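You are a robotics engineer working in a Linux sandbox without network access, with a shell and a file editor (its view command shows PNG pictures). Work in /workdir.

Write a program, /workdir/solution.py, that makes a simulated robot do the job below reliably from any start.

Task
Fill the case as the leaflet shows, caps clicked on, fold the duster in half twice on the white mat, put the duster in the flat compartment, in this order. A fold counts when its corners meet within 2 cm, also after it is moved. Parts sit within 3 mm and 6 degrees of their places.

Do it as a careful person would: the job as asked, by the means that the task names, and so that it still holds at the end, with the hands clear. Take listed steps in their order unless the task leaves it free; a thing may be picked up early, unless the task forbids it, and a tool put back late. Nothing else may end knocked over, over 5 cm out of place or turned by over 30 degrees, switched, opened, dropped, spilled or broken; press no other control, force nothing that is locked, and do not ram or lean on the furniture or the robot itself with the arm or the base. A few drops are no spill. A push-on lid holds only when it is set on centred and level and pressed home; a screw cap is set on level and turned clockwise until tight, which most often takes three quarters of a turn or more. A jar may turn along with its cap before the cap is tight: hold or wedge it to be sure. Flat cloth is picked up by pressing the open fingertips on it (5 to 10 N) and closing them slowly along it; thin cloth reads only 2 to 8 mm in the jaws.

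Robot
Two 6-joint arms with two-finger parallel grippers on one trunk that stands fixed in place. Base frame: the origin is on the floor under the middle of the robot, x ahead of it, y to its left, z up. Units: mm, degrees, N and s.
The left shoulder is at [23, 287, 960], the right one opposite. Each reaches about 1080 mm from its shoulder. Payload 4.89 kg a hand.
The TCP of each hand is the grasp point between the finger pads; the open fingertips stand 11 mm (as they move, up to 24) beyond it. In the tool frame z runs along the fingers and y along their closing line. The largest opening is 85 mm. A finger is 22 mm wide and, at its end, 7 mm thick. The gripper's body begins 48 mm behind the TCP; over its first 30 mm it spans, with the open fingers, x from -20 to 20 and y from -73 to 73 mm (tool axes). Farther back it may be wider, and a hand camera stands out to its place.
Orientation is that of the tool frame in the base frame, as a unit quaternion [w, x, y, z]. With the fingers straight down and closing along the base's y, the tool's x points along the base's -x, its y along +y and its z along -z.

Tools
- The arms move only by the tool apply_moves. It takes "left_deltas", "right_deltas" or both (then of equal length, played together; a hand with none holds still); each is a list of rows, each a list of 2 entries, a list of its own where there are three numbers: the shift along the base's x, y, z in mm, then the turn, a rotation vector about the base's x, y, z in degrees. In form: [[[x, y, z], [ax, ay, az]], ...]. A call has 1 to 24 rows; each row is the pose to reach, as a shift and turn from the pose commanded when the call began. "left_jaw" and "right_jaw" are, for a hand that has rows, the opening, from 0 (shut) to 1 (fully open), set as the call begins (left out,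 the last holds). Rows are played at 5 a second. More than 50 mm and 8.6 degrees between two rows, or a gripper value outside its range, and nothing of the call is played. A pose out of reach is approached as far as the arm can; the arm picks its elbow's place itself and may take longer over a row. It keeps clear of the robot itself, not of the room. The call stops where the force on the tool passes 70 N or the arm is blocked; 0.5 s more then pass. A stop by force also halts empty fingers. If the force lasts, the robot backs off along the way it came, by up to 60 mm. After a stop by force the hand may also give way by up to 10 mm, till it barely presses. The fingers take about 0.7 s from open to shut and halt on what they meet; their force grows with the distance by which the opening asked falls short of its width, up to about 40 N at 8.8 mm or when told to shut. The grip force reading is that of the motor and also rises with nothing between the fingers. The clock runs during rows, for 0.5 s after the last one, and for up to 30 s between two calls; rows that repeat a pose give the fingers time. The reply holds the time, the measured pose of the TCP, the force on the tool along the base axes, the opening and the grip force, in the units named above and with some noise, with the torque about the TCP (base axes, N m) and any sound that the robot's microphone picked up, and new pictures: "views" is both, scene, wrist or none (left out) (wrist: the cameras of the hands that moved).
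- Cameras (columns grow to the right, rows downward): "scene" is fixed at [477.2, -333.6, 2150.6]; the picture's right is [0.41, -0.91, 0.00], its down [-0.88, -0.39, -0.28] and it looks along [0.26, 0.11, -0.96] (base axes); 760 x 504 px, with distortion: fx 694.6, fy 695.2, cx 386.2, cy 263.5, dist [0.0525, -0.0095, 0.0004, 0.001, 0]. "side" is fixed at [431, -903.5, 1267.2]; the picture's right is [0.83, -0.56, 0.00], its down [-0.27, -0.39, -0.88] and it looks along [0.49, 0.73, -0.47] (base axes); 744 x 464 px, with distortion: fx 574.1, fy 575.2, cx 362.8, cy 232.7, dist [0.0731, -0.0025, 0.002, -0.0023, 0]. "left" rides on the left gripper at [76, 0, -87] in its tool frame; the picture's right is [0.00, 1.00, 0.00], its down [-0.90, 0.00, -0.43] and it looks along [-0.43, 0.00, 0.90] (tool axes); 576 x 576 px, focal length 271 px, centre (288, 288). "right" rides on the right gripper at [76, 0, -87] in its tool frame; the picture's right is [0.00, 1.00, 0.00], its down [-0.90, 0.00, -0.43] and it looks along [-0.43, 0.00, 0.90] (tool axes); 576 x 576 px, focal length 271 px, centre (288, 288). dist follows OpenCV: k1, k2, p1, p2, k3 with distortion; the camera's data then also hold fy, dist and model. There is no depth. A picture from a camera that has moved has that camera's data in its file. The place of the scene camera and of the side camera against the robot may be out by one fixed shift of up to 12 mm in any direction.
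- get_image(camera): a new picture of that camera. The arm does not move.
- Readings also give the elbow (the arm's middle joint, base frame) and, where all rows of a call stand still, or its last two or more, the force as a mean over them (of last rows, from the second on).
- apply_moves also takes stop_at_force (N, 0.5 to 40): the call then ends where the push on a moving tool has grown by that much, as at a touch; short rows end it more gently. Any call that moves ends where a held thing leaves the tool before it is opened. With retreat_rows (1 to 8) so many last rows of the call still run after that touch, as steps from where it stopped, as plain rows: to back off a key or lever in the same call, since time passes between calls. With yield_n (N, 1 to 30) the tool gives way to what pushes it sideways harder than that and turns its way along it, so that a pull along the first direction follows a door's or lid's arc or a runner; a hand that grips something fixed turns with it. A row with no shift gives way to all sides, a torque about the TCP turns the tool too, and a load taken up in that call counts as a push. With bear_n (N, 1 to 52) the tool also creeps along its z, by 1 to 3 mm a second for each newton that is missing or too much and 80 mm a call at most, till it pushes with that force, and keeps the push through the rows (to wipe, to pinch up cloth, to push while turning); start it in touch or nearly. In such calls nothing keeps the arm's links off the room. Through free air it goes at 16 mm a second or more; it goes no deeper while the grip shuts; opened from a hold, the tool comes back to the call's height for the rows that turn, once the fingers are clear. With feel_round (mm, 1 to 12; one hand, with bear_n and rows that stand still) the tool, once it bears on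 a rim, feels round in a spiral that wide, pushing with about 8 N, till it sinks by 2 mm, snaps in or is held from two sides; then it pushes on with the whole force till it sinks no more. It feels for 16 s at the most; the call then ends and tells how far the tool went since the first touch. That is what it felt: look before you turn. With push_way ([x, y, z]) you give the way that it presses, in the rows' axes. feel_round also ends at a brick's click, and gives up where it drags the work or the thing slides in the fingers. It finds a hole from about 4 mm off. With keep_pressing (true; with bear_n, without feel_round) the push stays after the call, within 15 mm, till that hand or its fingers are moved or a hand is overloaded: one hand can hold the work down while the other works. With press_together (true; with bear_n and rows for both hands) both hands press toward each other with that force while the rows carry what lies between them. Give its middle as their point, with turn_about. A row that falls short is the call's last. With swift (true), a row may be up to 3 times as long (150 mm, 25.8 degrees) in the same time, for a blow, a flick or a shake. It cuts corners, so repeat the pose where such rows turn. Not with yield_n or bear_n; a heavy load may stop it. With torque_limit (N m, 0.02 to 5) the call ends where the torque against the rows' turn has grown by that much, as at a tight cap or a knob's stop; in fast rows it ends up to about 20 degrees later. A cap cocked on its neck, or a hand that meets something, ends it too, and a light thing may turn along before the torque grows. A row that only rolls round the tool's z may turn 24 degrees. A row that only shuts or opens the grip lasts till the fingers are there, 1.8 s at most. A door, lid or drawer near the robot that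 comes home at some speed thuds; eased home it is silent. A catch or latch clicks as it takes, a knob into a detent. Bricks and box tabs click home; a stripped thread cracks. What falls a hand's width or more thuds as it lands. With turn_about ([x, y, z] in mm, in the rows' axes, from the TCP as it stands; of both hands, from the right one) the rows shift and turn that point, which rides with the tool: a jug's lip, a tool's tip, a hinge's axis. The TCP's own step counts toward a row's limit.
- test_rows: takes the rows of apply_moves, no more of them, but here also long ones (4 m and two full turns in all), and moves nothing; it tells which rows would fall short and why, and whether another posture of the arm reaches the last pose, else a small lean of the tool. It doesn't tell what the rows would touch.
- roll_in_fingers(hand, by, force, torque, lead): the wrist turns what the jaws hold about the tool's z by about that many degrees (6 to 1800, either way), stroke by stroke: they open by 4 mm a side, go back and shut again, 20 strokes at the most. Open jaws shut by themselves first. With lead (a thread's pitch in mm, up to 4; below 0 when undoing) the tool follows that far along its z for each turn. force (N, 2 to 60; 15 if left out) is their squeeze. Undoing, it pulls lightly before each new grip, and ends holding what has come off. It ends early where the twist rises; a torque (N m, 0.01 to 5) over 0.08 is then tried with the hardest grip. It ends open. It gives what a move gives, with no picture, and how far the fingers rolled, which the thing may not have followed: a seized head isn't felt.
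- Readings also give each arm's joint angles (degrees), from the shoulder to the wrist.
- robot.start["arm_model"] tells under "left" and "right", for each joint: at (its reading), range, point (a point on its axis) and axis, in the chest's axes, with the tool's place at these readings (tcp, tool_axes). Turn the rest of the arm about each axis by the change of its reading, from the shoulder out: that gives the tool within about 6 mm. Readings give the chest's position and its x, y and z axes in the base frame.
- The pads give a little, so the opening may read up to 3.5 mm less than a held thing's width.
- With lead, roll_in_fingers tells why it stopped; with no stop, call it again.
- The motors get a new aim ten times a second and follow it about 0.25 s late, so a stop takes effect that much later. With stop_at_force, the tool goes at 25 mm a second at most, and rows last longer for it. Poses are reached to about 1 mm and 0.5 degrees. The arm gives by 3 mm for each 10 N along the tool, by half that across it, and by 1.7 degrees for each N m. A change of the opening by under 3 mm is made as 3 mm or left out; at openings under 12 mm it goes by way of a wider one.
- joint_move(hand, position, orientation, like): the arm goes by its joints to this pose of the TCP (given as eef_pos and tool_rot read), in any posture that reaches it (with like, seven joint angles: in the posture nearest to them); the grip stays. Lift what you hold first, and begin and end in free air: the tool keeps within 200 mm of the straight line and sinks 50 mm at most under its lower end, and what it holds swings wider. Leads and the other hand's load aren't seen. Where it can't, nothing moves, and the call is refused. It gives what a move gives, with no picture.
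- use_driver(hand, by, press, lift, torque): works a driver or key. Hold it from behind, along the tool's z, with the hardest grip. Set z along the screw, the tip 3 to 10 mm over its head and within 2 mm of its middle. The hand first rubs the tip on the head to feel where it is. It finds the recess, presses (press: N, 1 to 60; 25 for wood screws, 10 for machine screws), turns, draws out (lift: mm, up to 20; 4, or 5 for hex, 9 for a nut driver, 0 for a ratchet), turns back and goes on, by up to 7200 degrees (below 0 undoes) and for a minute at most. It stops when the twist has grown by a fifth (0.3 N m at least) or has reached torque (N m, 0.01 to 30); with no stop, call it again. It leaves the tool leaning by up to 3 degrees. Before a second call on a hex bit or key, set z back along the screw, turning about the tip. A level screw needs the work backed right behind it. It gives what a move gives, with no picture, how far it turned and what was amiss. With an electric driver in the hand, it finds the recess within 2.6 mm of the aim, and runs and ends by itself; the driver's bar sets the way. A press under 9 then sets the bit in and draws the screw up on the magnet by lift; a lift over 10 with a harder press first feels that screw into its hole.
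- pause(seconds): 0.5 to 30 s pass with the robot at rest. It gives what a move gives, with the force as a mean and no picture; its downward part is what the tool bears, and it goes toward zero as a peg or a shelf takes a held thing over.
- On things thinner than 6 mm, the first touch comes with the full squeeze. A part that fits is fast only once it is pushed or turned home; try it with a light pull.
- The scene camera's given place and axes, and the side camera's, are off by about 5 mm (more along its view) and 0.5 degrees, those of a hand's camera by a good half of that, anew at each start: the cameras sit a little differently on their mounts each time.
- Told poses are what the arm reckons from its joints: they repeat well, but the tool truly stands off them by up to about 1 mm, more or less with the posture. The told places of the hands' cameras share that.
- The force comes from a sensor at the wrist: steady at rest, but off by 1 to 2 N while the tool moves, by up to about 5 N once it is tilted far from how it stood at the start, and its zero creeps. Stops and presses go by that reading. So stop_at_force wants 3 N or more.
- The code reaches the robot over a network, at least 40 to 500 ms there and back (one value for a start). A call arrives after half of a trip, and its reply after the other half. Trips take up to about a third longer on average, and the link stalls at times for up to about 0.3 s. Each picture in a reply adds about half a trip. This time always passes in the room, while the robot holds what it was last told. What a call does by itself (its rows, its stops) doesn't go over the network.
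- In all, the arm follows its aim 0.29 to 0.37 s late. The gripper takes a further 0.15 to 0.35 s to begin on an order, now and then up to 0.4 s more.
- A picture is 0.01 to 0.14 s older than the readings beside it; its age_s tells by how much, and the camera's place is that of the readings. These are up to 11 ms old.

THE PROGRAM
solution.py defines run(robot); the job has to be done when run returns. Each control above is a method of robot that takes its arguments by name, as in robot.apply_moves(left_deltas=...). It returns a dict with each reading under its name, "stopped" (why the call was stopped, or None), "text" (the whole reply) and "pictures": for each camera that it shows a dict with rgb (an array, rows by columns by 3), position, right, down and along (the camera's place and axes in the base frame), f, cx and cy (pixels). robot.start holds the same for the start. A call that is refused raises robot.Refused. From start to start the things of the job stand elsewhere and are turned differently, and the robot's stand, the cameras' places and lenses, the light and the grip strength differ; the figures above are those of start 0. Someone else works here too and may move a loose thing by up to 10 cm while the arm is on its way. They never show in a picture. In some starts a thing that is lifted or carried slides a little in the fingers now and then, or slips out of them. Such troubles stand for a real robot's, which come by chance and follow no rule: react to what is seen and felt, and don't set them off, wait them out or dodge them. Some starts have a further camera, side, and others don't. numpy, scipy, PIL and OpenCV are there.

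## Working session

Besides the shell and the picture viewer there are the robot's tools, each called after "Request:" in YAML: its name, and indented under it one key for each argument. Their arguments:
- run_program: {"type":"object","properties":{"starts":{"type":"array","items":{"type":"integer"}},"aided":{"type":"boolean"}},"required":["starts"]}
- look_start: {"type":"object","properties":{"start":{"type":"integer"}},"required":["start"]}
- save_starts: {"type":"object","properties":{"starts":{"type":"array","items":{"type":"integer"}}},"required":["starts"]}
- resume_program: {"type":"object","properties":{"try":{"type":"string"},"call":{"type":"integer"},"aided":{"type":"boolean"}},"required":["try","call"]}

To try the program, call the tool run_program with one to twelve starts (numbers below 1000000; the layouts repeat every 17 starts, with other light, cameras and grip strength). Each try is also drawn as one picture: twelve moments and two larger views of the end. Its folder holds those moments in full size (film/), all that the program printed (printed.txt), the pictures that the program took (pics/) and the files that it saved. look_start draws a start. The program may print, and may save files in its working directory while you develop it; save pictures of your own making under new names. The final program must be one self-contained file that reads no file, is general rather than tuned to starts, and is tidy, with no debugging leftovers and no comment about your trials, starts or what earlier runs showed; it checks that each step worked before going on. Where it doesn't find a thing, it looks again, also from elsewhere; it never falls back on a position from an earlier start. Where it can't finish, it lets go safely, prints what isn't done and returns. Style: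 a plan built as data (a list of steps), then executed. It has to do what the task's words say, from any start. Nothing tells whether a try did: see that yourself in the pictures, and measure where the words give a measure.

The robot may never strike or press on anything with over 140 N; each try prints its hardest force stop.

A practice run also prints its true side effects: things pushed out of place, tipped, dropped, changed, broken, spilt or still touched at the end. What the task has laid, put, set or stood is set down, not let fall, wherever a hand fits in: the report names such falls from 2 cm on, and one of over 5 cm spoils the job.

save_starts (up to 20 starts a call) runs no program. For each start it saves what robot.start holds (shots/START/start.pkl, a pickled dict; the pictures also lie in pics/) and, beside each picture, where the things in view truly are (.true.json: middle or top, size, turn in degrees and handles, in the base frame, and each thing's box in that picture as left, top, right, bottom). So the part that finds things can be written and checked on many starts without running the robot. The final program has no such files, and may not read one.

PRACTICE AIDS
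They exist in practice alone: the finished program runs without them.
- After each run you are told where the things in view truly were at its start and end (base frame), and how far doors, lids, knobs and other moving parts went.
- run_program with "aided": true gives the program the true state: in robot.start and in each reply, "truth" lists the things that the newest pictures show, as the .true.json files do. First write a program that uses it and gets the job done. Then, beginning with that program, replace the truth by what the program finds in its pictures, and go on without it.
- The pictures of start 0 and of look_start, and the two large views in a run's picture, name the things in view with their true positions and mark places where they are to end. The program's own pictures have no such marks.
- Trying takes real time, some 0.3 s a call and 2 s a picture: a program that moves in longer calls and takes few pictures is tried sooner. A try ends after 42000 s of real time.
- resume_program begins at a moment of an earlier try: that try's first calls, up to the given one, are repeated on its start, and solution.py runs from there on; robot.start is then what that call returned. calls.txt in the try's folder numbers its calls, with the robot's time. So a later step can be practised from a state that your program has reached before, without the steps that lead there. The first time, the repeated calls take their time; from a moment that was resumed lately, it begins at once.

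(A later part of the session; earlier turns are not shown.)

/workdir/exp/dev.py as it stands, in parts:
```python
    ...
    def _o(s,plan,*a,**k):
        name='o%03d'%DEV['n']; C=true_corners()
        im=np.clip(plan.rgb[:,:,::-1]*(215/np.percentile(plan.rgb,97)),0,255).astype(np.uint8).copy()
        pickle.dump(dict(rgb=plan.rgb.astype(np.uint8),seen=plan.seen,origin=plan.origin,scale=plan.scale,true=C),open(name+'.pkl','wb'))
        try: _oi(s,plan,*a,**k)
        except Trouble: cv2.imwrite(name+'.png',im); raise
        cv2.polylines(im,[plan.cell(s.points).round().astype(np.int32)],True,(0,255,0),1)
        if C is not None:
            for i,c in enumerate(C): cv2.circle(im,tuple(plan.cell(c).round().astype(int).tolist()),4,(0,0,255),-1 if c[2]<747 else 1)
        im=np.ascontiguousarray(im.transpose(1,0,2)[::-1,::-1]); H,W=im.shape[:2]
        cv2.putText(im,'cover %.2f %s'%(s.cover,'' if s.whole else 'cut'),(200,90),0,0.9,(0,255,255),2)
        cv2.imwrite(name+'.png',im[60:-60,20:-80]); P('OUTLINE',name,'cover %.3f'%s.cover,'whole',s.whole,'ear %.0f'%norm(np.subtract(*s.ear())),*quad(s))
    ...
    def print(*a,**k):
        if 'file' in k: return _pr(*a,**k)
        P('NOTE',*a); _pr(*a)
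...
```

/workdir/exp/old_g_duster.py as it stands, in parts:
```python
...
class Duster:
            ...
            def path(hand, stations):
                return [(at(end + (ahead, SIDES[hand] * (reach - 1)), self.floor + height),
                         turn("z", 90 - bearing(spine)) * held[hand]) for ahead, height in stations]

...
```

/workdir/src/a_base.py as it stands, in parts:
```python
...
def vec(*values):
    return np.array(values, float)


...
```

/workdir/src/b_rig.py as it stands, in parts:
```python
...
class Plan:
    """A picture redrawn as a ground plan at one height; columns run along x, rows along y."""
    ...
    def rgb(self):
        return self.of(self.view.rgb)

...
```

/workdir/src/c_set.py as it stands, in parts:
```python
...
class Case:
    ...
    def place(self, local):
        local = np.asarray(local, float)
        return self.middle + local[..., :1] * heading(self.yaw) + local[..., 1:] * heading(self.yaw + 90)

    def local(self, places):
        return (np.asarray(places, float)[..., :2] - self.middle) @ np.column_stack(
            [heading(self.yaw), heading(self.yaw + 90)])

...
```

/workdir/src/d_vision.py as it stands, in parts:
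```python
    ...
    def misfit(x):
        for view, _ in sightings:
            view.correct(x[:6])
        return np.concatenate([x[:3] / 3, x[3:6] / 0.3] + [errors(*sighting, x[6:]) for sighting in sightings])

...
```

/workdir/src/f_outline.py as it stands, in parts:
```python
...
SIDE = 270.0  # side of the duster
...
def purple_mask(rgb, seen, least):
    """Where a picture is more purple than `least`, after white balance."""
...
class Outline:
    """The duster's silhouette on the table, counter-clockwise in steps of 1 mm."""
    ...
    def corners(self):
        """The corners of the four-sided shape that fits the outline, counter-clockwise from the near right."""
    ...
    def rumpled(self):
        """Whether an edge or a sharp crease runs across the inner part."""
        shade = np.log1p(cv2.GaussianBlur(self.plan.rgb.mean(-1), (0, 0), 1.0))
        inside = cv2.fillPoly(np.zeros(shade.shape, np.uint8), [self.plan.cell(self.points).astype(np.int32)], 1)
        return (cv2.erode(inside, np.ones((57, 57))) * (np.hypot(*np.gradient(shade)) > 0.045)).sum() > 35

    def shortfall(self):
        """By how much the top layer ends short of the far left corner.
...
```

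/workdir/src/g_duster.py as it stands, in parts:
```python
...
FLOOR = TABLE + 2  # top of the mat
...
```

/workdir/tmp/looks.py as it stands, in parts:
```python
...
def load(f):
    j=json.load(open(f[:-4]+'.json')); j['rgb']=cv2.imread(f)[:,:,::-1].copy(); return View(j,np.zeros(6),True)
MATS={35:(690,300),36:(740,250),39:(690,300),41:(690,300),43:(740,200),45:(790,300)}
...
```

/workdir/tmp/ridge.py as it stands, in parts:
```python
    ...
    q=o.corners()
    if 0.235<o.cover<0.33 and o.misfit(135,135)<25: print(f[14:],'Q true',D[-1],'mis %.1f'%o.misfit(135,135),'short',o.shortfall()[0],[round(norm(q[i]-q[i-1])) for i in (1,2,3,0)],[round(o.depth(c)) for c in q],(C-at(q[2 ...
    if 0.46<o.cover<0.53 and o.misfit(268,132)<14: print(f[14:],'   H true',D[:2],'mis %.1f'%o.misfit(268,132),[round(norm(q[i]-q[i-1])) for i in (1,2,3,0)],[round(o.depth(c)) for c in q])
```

View /workdir/tmp/m39.png

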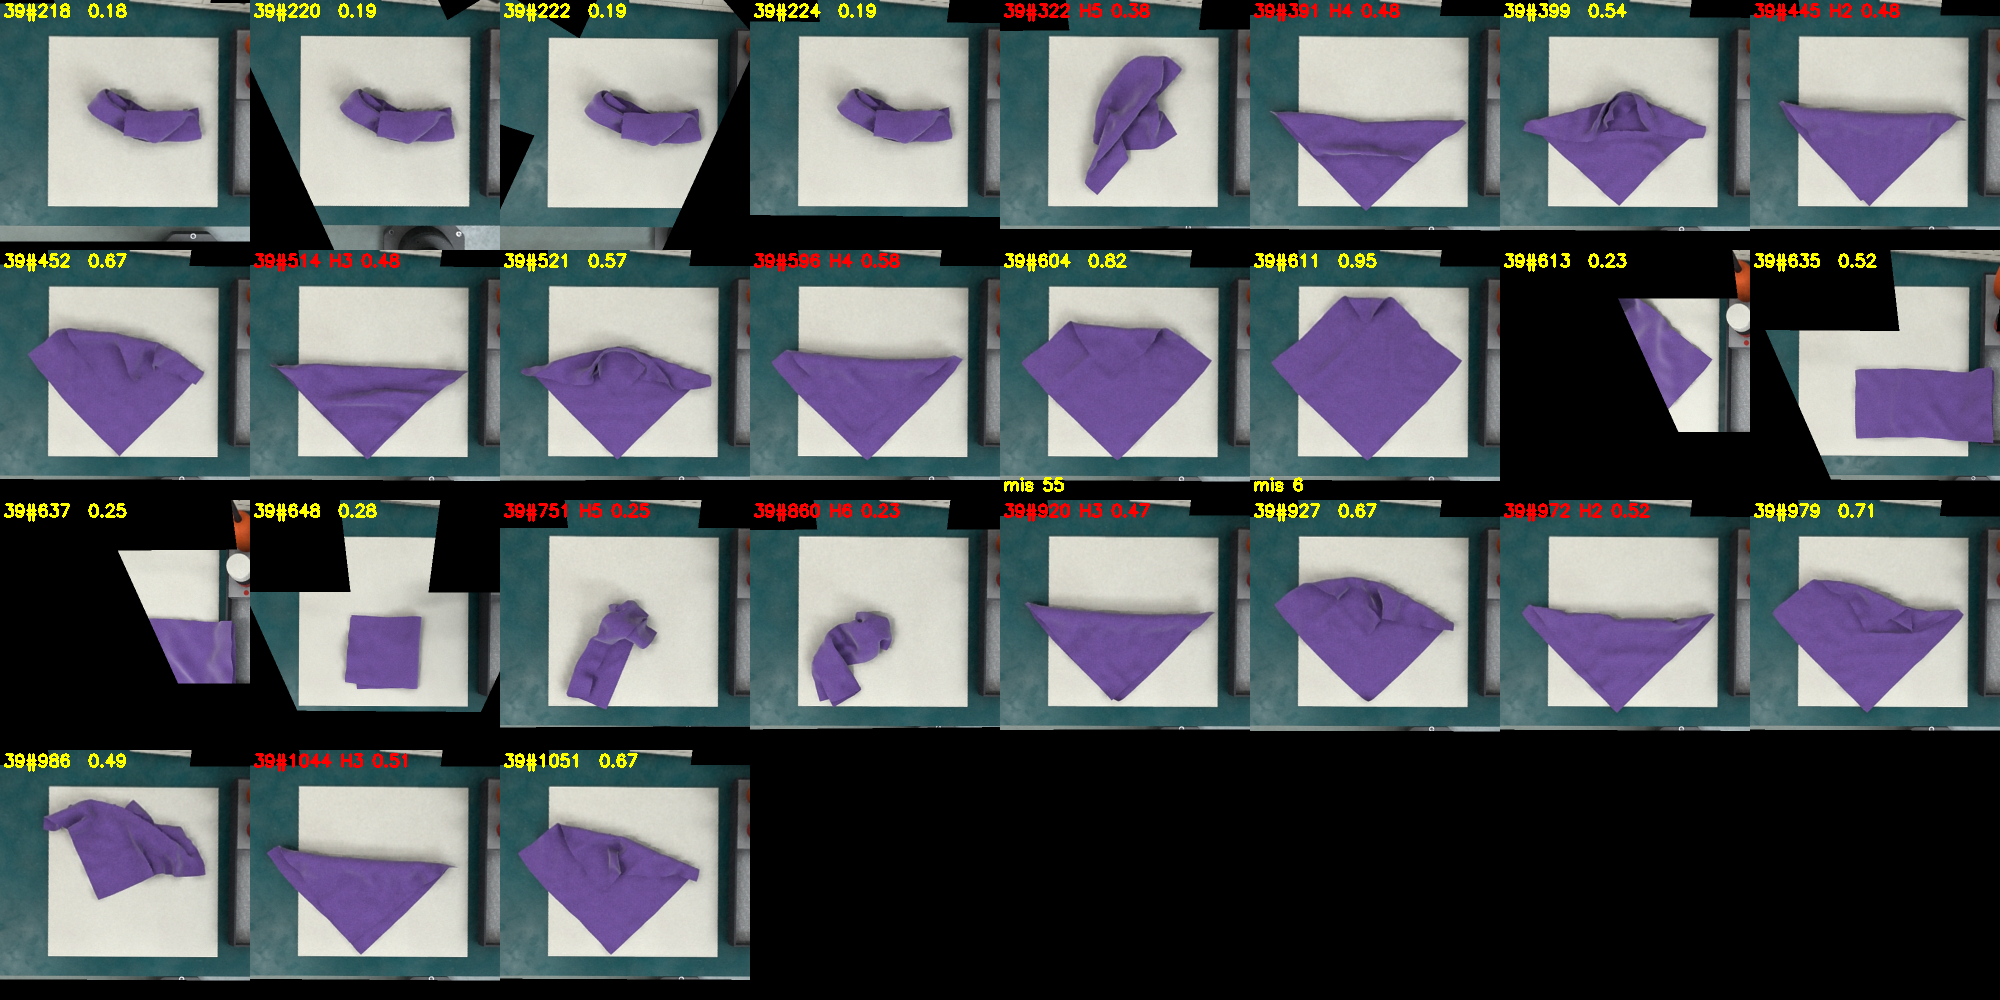

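View /workdir/tmp/m45.png

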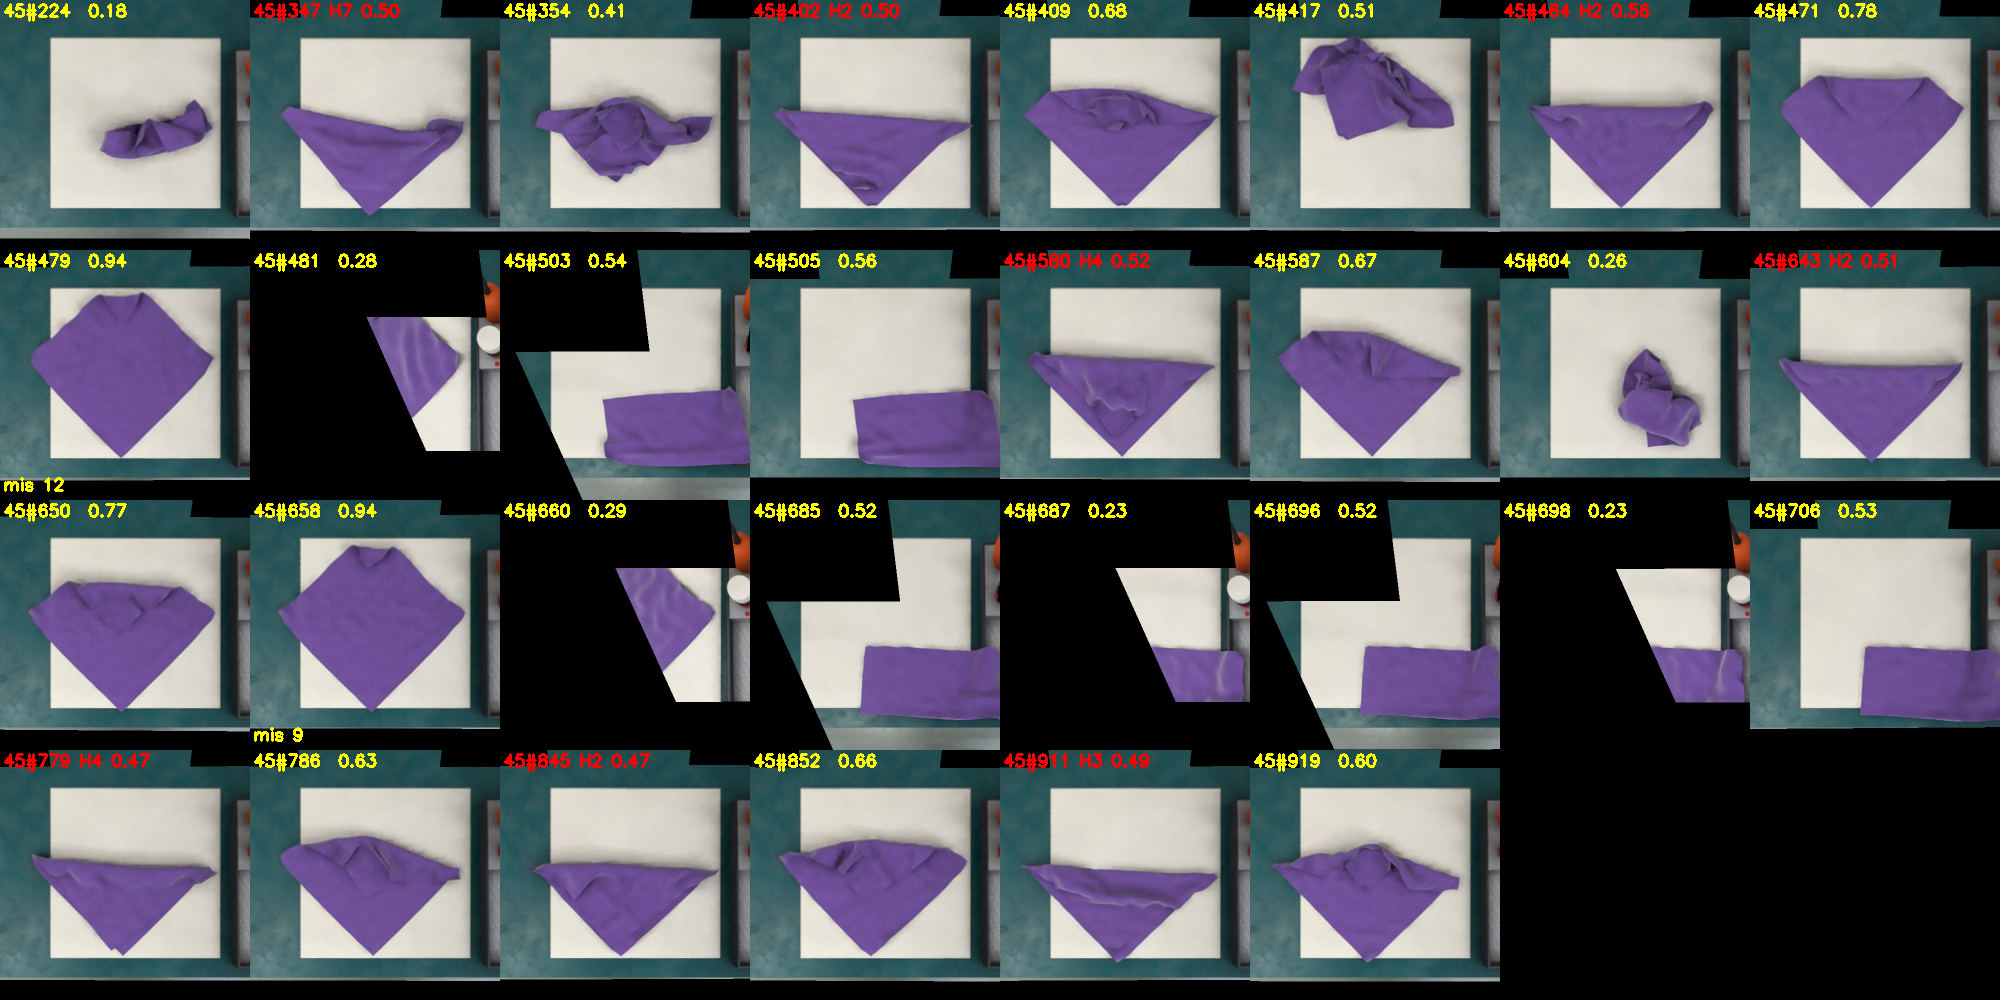

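View /workdir/tmp/m.png

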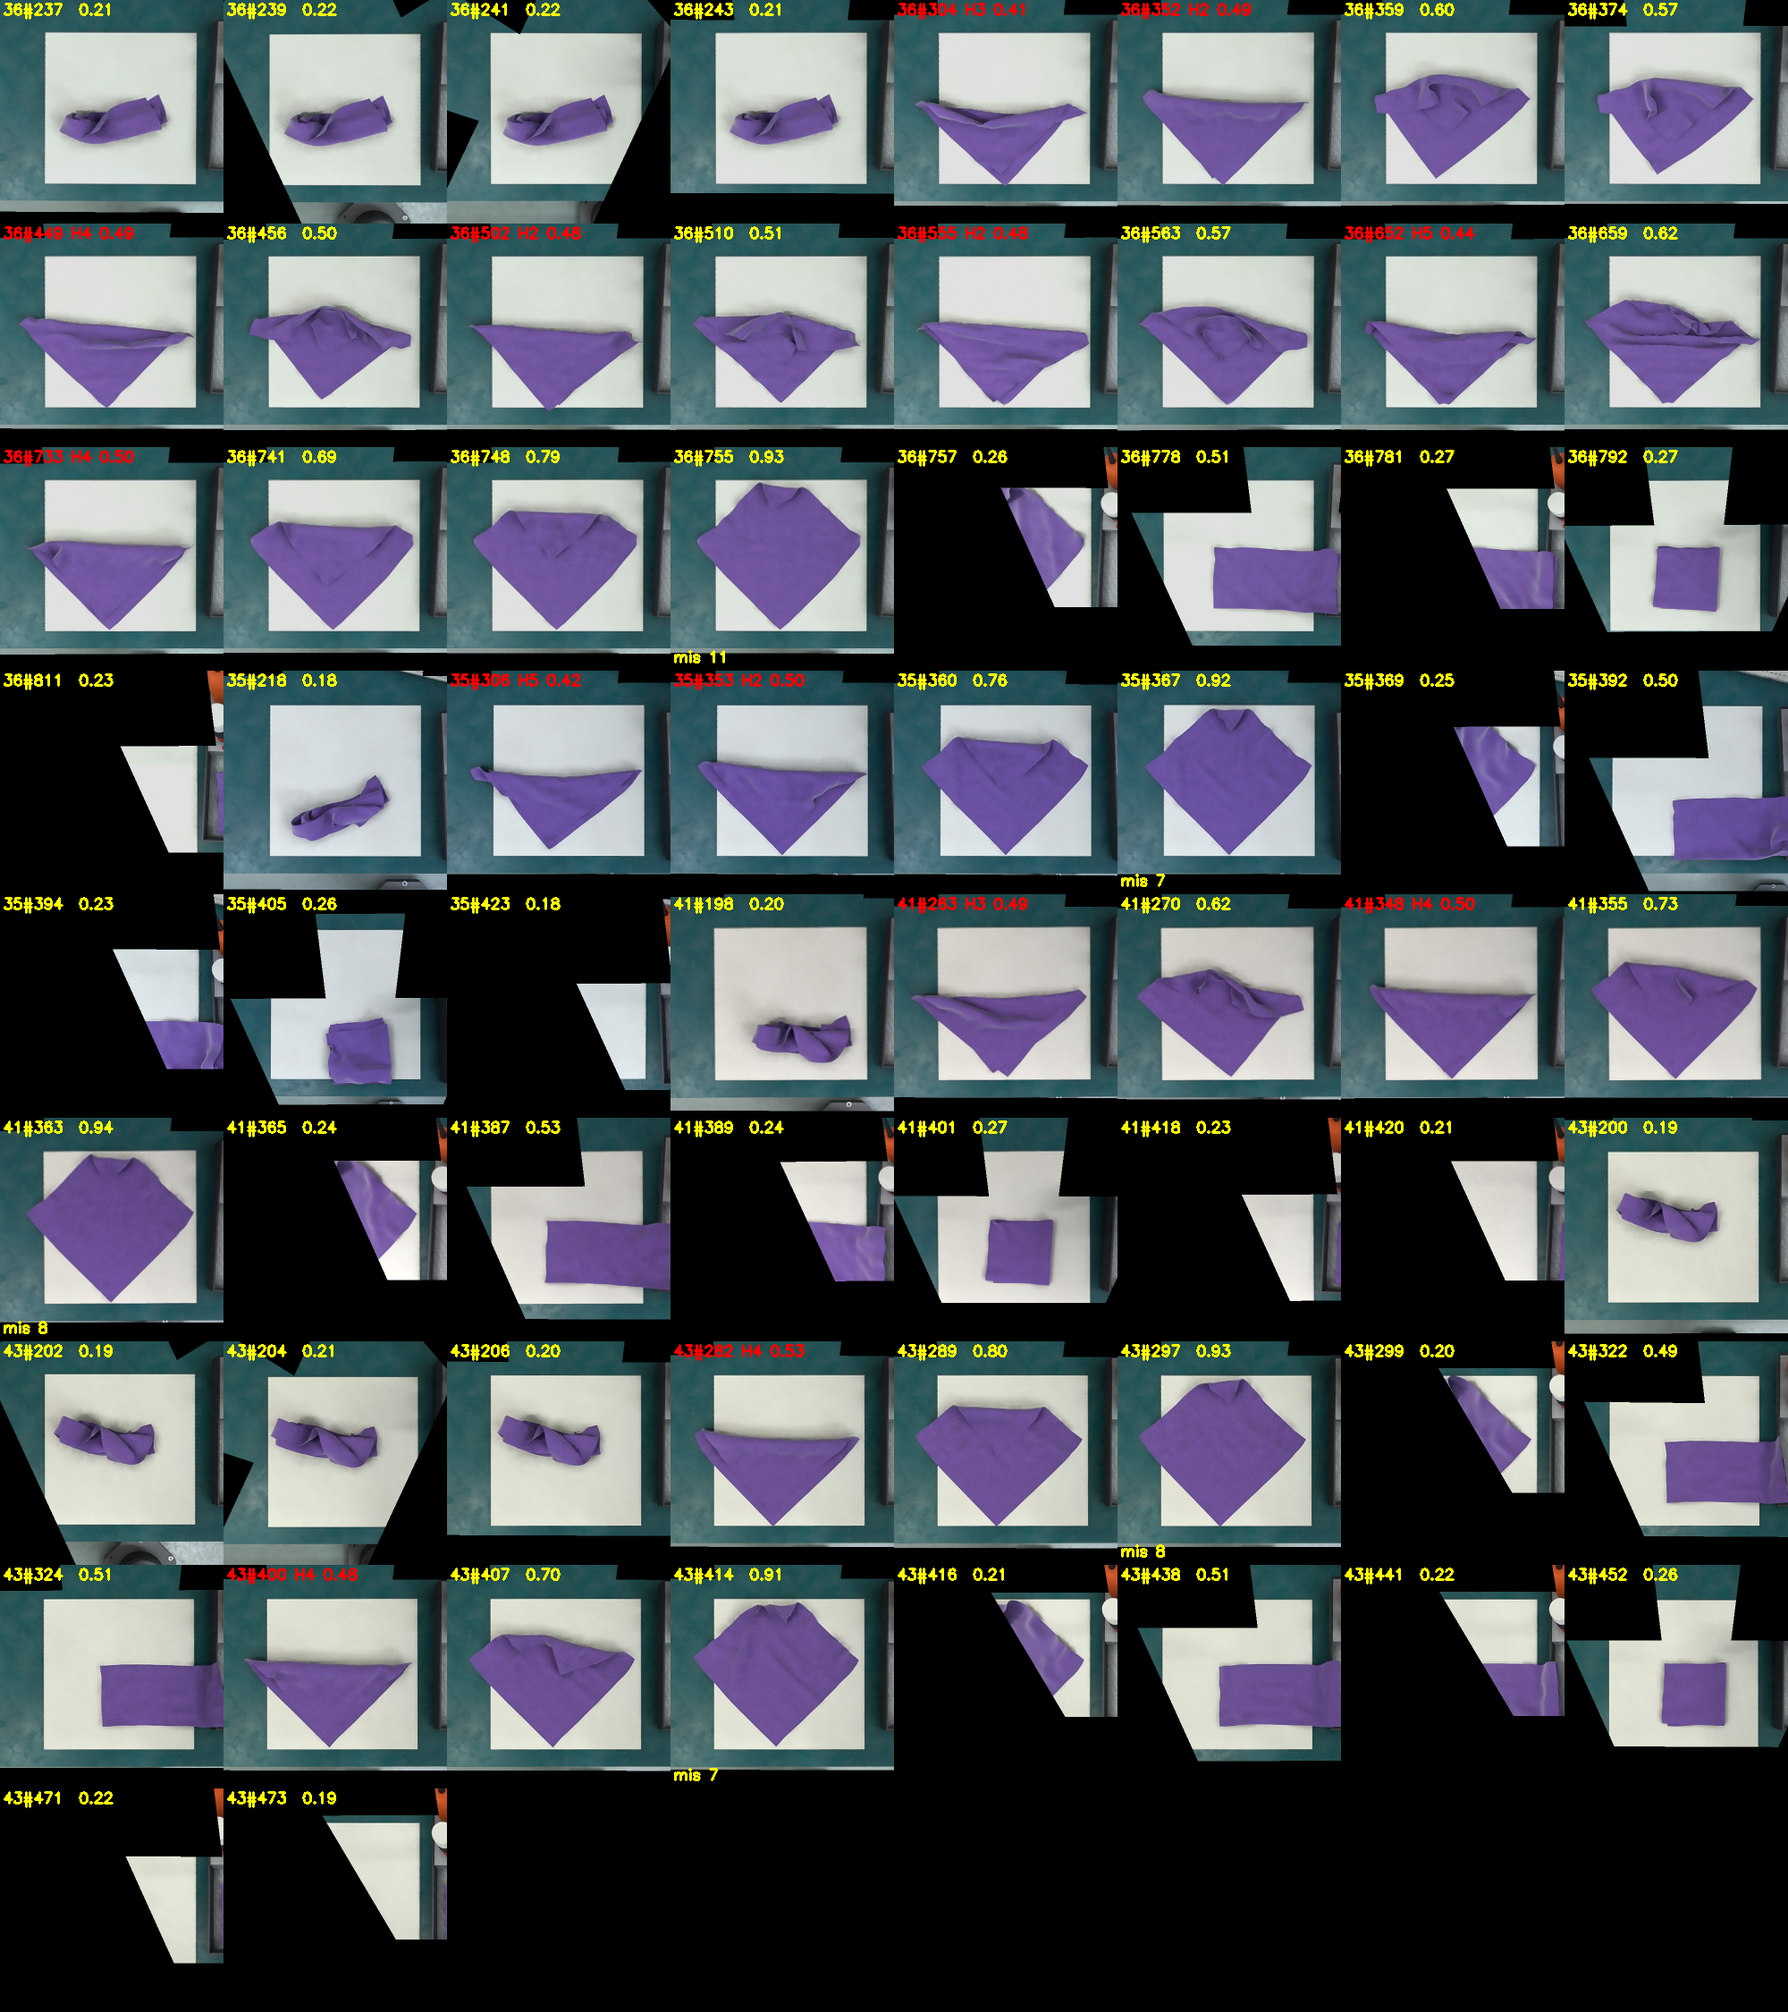

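```bash
cd /workdir && cat > tmp/rounds.py <<'EOF'
import sys,re,glob
for d in sorted(glob.glob('/workdir/runs/05[2-9]_*')+glob.glob('/workdir/runs/064_*')):
    try: L=open(d+'/log.txt').read().split('\n')
    except Exception: continue
    cur=None; rounds=[]
    for l in L:
        if '>> pluck' in l: cur=dict(c=[],o=[],lay=None,dg=None); rounds.append(cur)
        if cur is None: continue
        if l.startswith('DANGLE') and 'none' not in l: cur['dg']=re.sub(r'\s+',' ',l).replace('. ',' ').replace('.]',']').replace('[ ','[').split(' ',2)[2].split(' true')[0].replace('bearing ','b').replace('len ','').replace('end ','')
        if '>> catch' in l: cur['c'].append(cur['dg']+' '+re.search(r"'([LR][\d.]+)/",l)[1]+('t' if 'tent' in l else ''))
        if '===== lay_triangle' in l: cur['lay']=1
        if l.startswith('OUTLINE') and cur['lay']==1: cur['o'].append(l.split()[1]+':'+l.split()[3][:4])
        if l.startswith('===== halve') : cur['o'].append('OK'); cur['lay']=2
        if l.startswith('===== spread') and cur['lay']: cur['lay']=2
    for r in rounds:
        if r['lay']: print(d.split('/')[-1].replace('_start','_'),'n%d'%len(r['c']),' | '.join(r['c'][-2:]),'=>',' '.join(r['o']))
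EOF
python3 tmp/rounds.py
```

```text
052_0 n3 293 [-22 45 -288] hold [14 -17 16] b85 widths [36 42 48] L6.8 | 357 [30 19 -356] hold [2 -3 17] b-35 widths [50 43 30] R1.5 => o082:0.42
052_1 n2 178 [-5 9 -178] hold [14 6 16] b-60 widths [25 23 28] R1.7 | 337 [-27 44 -333] hold [10 -12 16] b-85 widths [30 51 54] L2.0 => o067:0.42
052_14 n2 281 [8 -4 -281] hold [6 4 17] b55 widths [16 20 41] R1.5 | 337 [-12 60 -331] hold [-0 -5 17] b15 widths [45 15 17] L1.5 => o066:0.45
053_0 n2 265 [28 -0 -263] b-80 R1.5 | 350 [23 27 -348] b-85 L1.5t => o063:0.52 o070:0.78 o077:0.93 OK
053_1 n3 302 [-41 43 -296] b85 L0.0t | 350 [-27 42 -346] b-80 L2.0t => o074:0.46 o081:0.57 o088:0.75
053_14 n2 286 [8 -3 -286] b65 R1.5 | 349 [-3 50 -346] b40 L1.5t => o061:0.47 o068:0.74 o075:0.93 OK
056_10 n2 291 [36 -15 -288] b-40 R1.5 | 349 [-25 40 -346] b-60 L1.5t => o235:0.54 o242:0.79 o249:0.89
056_10 n2 173 [27 -29 -168] b40 R1.5 | 366 [-25 58 -361] b25 L1.5t => o294:0.50 o301:0.60 o308:0.50
056_3 n3 318 [-17 39 -315] b-70 L1.6t | 330 [-11 -76 -321] b-20 R1.6t => o224:0.56 o231:0.56
056_3 n6 274 [-11 -64 -266] b-50 R1.6t | 357 [-17 14 -356] b-45 L1.6 => o332:0.37
056_8 n6 340 [-6 35 -338] b75 R1.5 | 355 [4 52 -351] b0 L1.5t => o292:0.53 o299:0.79 o306:0.91 OK
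057_17 n2 293 [61 -18 -286] b85 R1.6 | 351 [-11 40 -348] b75 L1.6t => o063:0.51 o070:0.79 o077:0.92 OK
057_20 n2 292 [26 -12 -291] b80 R1.8 | 349 [-11 47 -346] b-85 L1.8t => o067:0.47 o074:0.71 o081:0.88 o088:0.90 OK
057_21 n4 348 [2 -3 -348] b-45 R1.7 | 354 [-6 64 -349] b55 L1.7t => o091:0.55 o098:0.79 o105:0.92 OK
057_21 n3 340 [4 -36 -338] b60 L7.2 | 351 [14 -59 -346] b-45 R1.7t => o212:0.43 o219:0.58 o226:0.83
057_23 n3 351 [62 -1 -346] b-90 L1.8 | 348 [-14 -72 -341] b65 R1.8t => o081:0.45 o089:0.51 o096:0.64
057_26 n4 270 [-20 -54 -263] b35 R1.5t | 348 [29 45 -343] b-25 L1.5t => o088:0.50 o095:0.75 o102:0.90 OK
057_26 n2 230 [50 19 -223] b-50 R1.5 | 357 [-18 24 -356] b-90 L1.5t => o183:0.51 o190:0.78 o197:0.92 OK
057_28 n3 354 [3 -27 -353] b-85 L1.6 | 364 [-11 -59 -359] b5 R1.6t => o076:0.50 o083:0.75 o090:0.93 OK
058_17 n2 295 [23 43 -291] b70 R1.6 | 354 [-11 41 -351] b25 L1.6t => o063:0.55 o070:0.80 o077:0.92 OK
058_19 n9 355 [-24 -18 -353] b50 R1.7 | 357 [-18 24 -356] b35 L1.7t => o167:0.49 o174:0.51 o181:0.73 o188:0.82
058_19 n4 347 [-17 -16 -346] b-85 R1.7 | 352 [-36 55 -346] b-90 L1.9t => o263:0.43 o270:0.49 o277:0.43
058_22 n2 281 [35 41 -276] b-5 R1.6 | 348 [-35 18 -346] b-35 L1.6t => o063:0.57 o070:0.79 o077:0.92 OK
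058_26 n4 266 [-23 -28 -264] b-20 R1.5t | 353 [-3 37 -351] b-10 L1.5t => o091:0.49 o098:0.73 o105:0.91 OK
058_32 n2 287 [7 -60 -281] b10 R1.6 | 349 [-7 39 -346] b25 L1.6t => o063:0.55 o070:0.79 o077:0.92 OK
059_18 n5 348 [-58 9 -343] b40 L1.7 | 353 [22 -53 -348] b30 R1.7t => o106:0.55 o113:0.80 o120:0.92 OK
059_18 n4 309 [25 -52 -304] b20 R1.7t | 349 [-10 56 -344] b5 L1.7t => o231:0.52 o238:0.78 o245:0.91 OK
059_26 n4 265 [-9 -30 -264] b20 R1.5t | 356 [-2 57 -351] b-50 L1.5t => o088:0.52 o095:0.79 o102:0.91 OK
059_28 n4 285 [-59 -19 -278] b-65 R1.9 | 346 [24 53 -341] b10 L1.6t => o091:0.47 o098:0.63
064_34 n5 352 [15 21 -351] b25  L1.7 | 357 [7 -25 -356] b-45  R1.7t => o272:0.40
064_34 n3 335 [-6 -34 -333] b0  L1.7 | 357 [23 -42 -354] b65  R1.7t => o330:0.50 o337:0.77 o344:0.90 OK
064_34 n4 208 [-5 -33 -206] b-60  R1.7 | 345 [-19 32 -343] b65  L1.7t => o530:0.57 o537:0.72 o544:0.46
064_34 n2 240 [18 21 -238] b10  R1.7 | 345 [-1 38 -343] b5  L1.7t => o588:0.54 o595:0.78 o602:0.91 OK
064_37 n2 295 [31 -14 -293] b35  R1.4 | 350 [10 50 -346] b-10  L1.4t => o246:0.53 o253:0.75 o260:0.90 OK
064_42 n2 301 [-4 -56 -296] b10  R1.5 | 345 [-7 57 -341] b15  L1.5t => o227:0.51 o234:0.74 o241:0.92 OK
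064_46 n2 268 [47 -1 -263] b-15  R1.6 | 348 [-55 16 -343] b30  L1.6t => o223:0.53 o230:0.79 o237:0.90 OK
```

```bash
cd /workdir && cat > tmp/zm.py <<'EOF'
import sys; sys.path.insert(0,'/workdir/tmp')
from looks import *
ims=[]
for a in sys.argv[1:]:
    k,n=map(int,a.split('#')); v=load('/workdir/runs/068_start%d/pics/%03d_left.png'%(k,n)); mat=vec(*MATS[k])
    o=Outline(Plan(v,mat,340,FLOOR+1)); P=o.points; c=vec((P[P[:,1].argmax(),0]+P[P[:,1].argmin(),0])/2,(P[:,1].max()+P[:,1].min())/2)
    pl=Plan(v,c,vec(85,205),FLOOR+3,0.42); g=cv2.remap(v.rgb.astype(np.float32).mean(-1),pl.pixels.astype(np.float32),None,cv2.INTER_CUBIC)
    m=np.median(g[purple_mask(pl.rgb,pl.seen,0.16)>0]); im=np.clip((g/m-0.45)*270,0,255).astype(np.uint8).T[::-1,::-1].copy()
    cv2.putText(im,a,(5,25),0,0.8,0,2); ims.append(im)
cv2.imwrite('/workdir/tmp/m.png',np.vstack([np.hstack(ims[i:i+2]) for i in range(0,len(ims),2)]))
EOF
python3 tmp/zm.py 39#445 39#452 39#920 39#927 39#1044 39#1051 45#580 45#587
```

```text
(no output)
```

View /workdir/tmp/m.png

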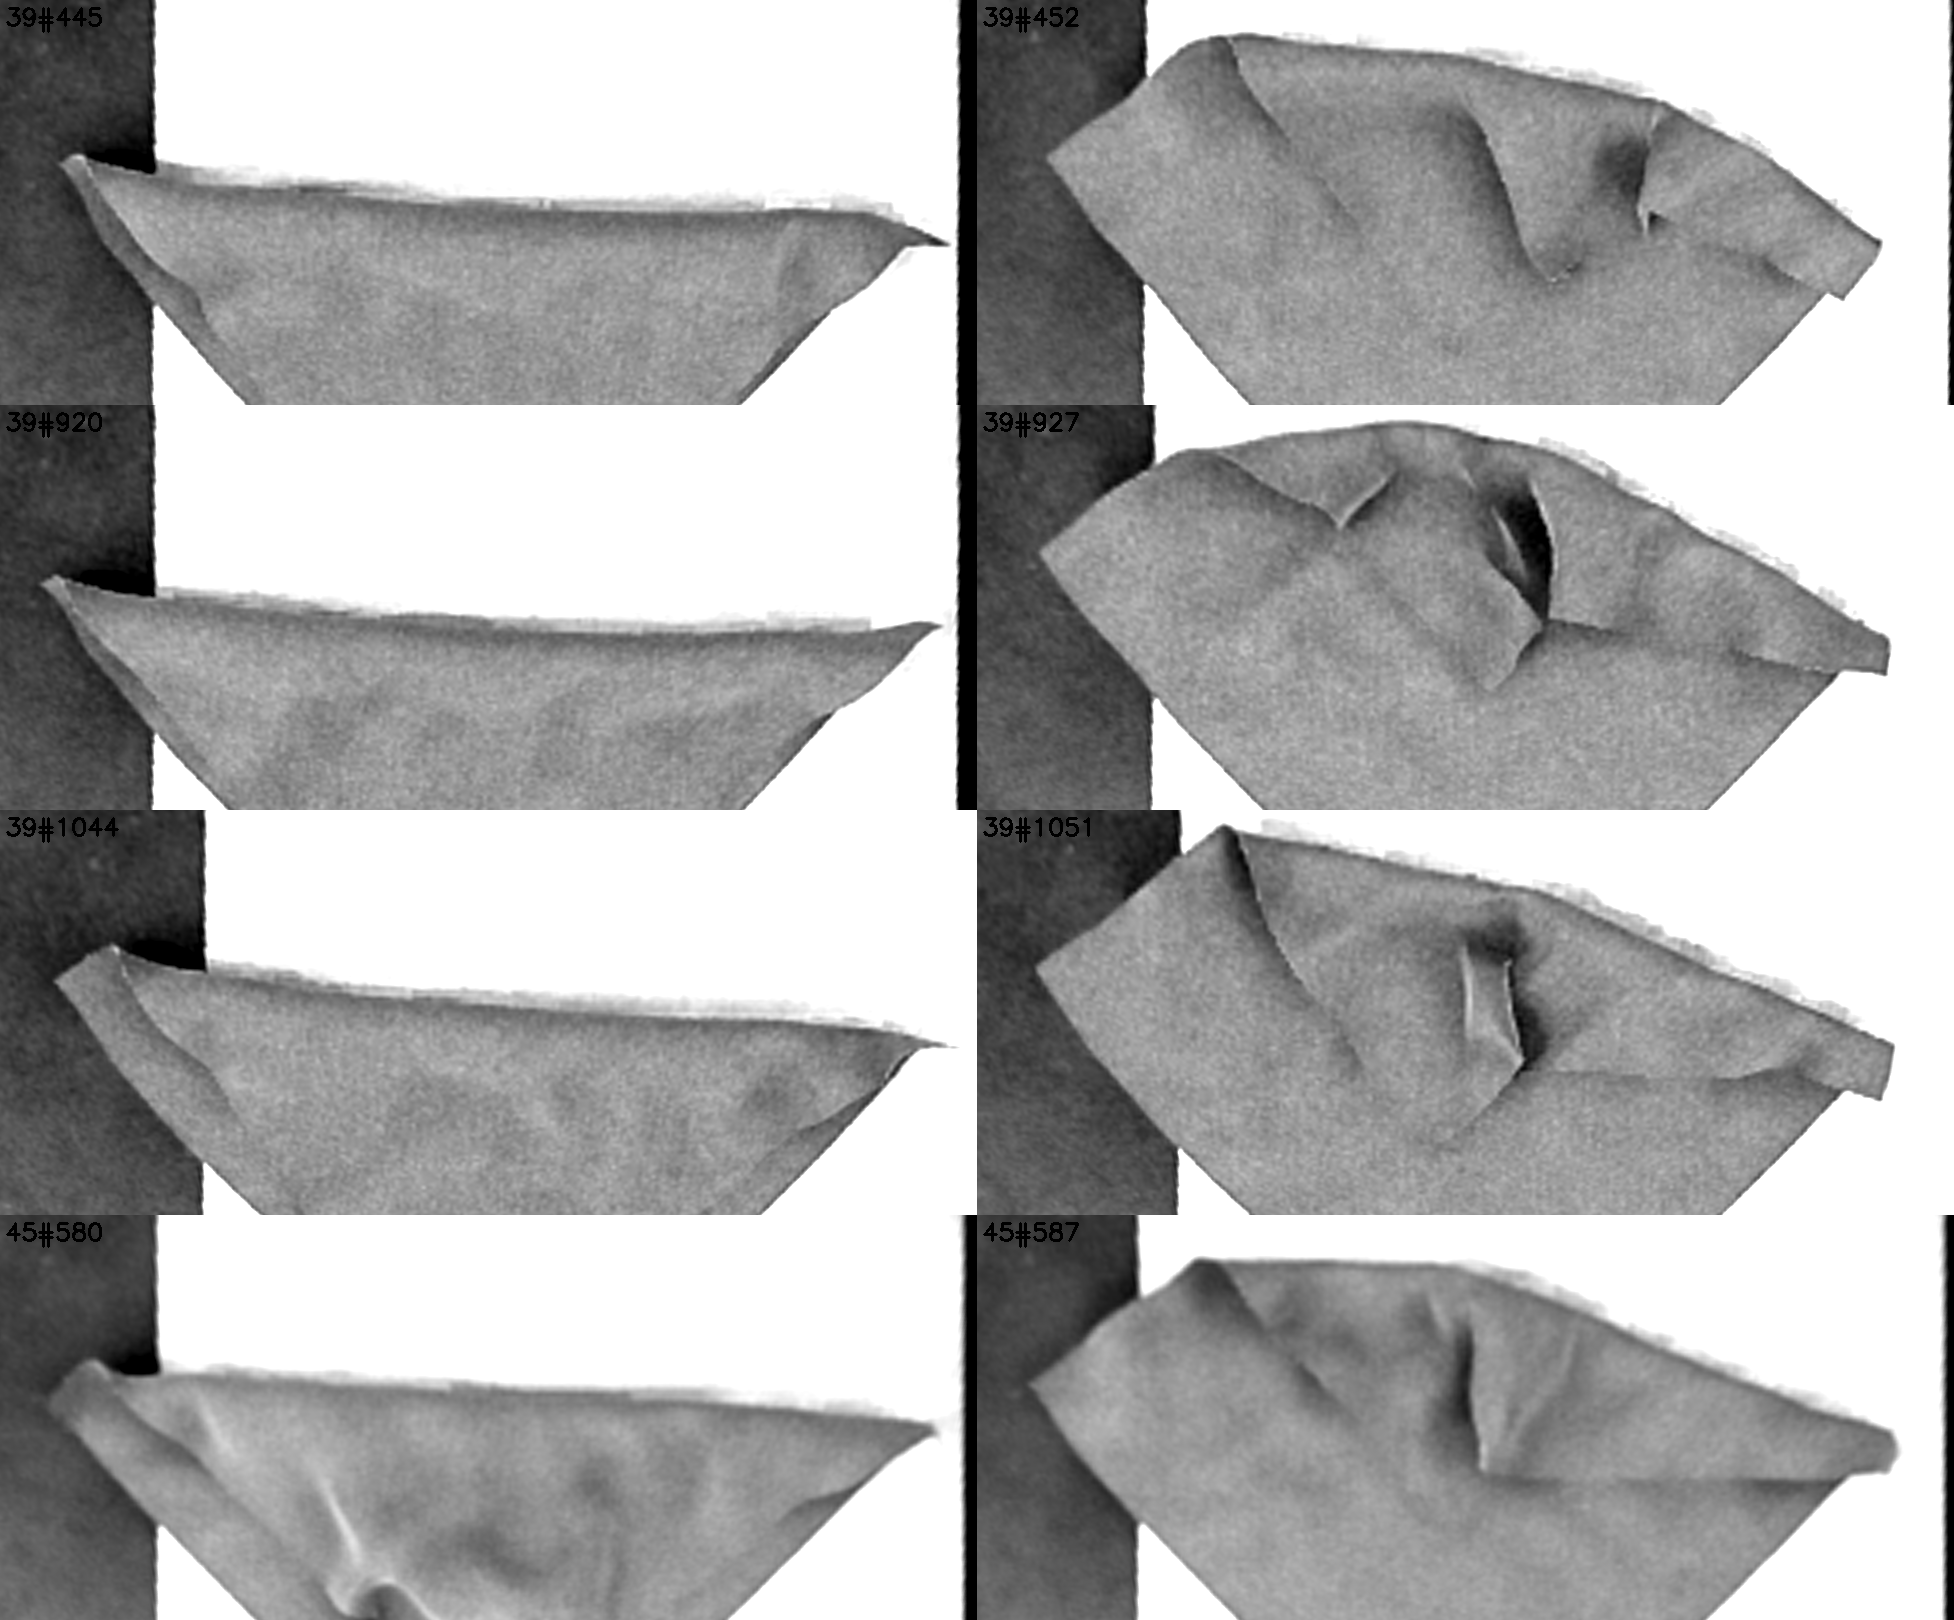

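```bash
cd /workdir && cat > tmp/zm2.py <<'EOF'
import sys; sys.path.insert(0,'/workdir/tmp')
from looks import *
CASES={35:((679,-10),2.6),36:((763,-47),-3),39:((706,8),-1),41:((707,-3),-3),43:((778,-107),0),45:((770,10),1)}
ims=[]
for a in sys.argv[1:]:
    k,n=map(int,a.split('#')); v=load('/workdir/runs/068_start%d/pics/%03d_left.png'%(k,n)); mat=vec(*MATS[k]); case=Case(*CASES[k])
    o=Outline(Plan(v,case.place((-85,150)),340,FLOOR+4)); c=o.middle; H=vec(100,165) if o.cover>0.4 else vec(100,100)
    print(a,'cover %.2f'%o.cover,case.local(o.corners()).round().tolist(),'mis %.1f'%(o.misfit(SIDE-2,SIDE/2-3) if o.cover>0.4 else o.misfit(SIDE/2,SIDE/2)),(o.shortfall(),o.rumpled()) if o.cover<0.4 else '')
    pl=Plan(v,c,vec(100,165),FLOOR+3,0.5); g=cv2.remap(v.rgb.astype(np.float32),pl.pixels.astype(np.float32),None,cv2.INTER_CUBIC)
    m=np.median(g.mean(-1)[purple_mask(pl.rgb,pl.seen,0.16)>0]); im=np.clip((g/m-0.3)*210,0,255).astype(np.uint8).transpose(1,0,2)[::-1,::-1,::-1].copy()
    cv2.putText(im,a,(5,25),0,0.8,(0,0,255),2); ims.append(im)
while len(ims)%3: ims.append(ims[0]*0)
cv2.imwrite('/workdir/tmp/m.png',np.vstack([np.hstack(ims[i:i+3]) for i in range(0,len(ims),3)]))
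EOF
python3 tmp/zm2.py 35#392 35#405 35#423 45#503 45#685 45#696 39#635 39#648 43#322 43#438 36#778 41#387
```

```text
35#392 cover 0.49 [[-157.0, 69.0], [-25.0, 66.0], [-18.0, 335.0], [-154.0, 339.0]] mis 8.7 
35#405 cover 0.25 [[-157.0, 210.0], [-14.0, 215.0], [-24.0, 347.0], [-153.0, 347.0]] mis 9.9 (0, np.False_)
35#423 cover 0.26 [[-143.0, -66.0], [-2.0, -71.0], [-5.0, 67.0], [-139.0, 71.0]] mis 6.2 (0, np.False_)
45#503 cover 0.53 [[-164.0, 56.0], [-12.0, 88.0], [-28.0, 347.0], [-159.0, 347.0]] mis 23.3 
45#685 cover 0.51 [[-175.0, 57.0], [-38.0, 65.0], [-23.0, 328.0], [-158.0, 340.0]] mis 15.6 
45#696 cover 0.51 [[-174.0, 58.0], [-38.0, 67.0], [-23.0, 328.0], [-158.0, 340.0]] mis 15.0 
39#635 cover 0.51 [[-156.0, 75.0], [-18.0, 74.0], [-15.0, 348.0], [-148.0, 345.0]] mis 6.0 
39#648 cover 0.27 [[-152.0, 225.0], [-11.0, 220.0], [-11.0, 359.0], [-153.0, 369.0]] mis 11.8 (0, np.False_)
43#322 cover 0.48 [[-155.0, 75.0], [-20.0, 94.0], [-18.0, 348.0], [-151.0, 345.0]] mis 13.9 
43#438 cover 0.50 [[-155.0, 77.0], [-16.0, 80.0], [-19.0, 346.0], [-149.0, 346.0]] mis 6.7 
36#778 cover 0.50 [[-154.0, 72.0], [-17.0, 70.0], [-23.0, 345.0], [-154.0, 344.0]] mis 6.7 
41#387 cover 0.52 [[-159.0, 68.0], [-18.0, 71.0], [-22.0, 344.0], [-155.0, 342.0]] mis 9.2 
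```

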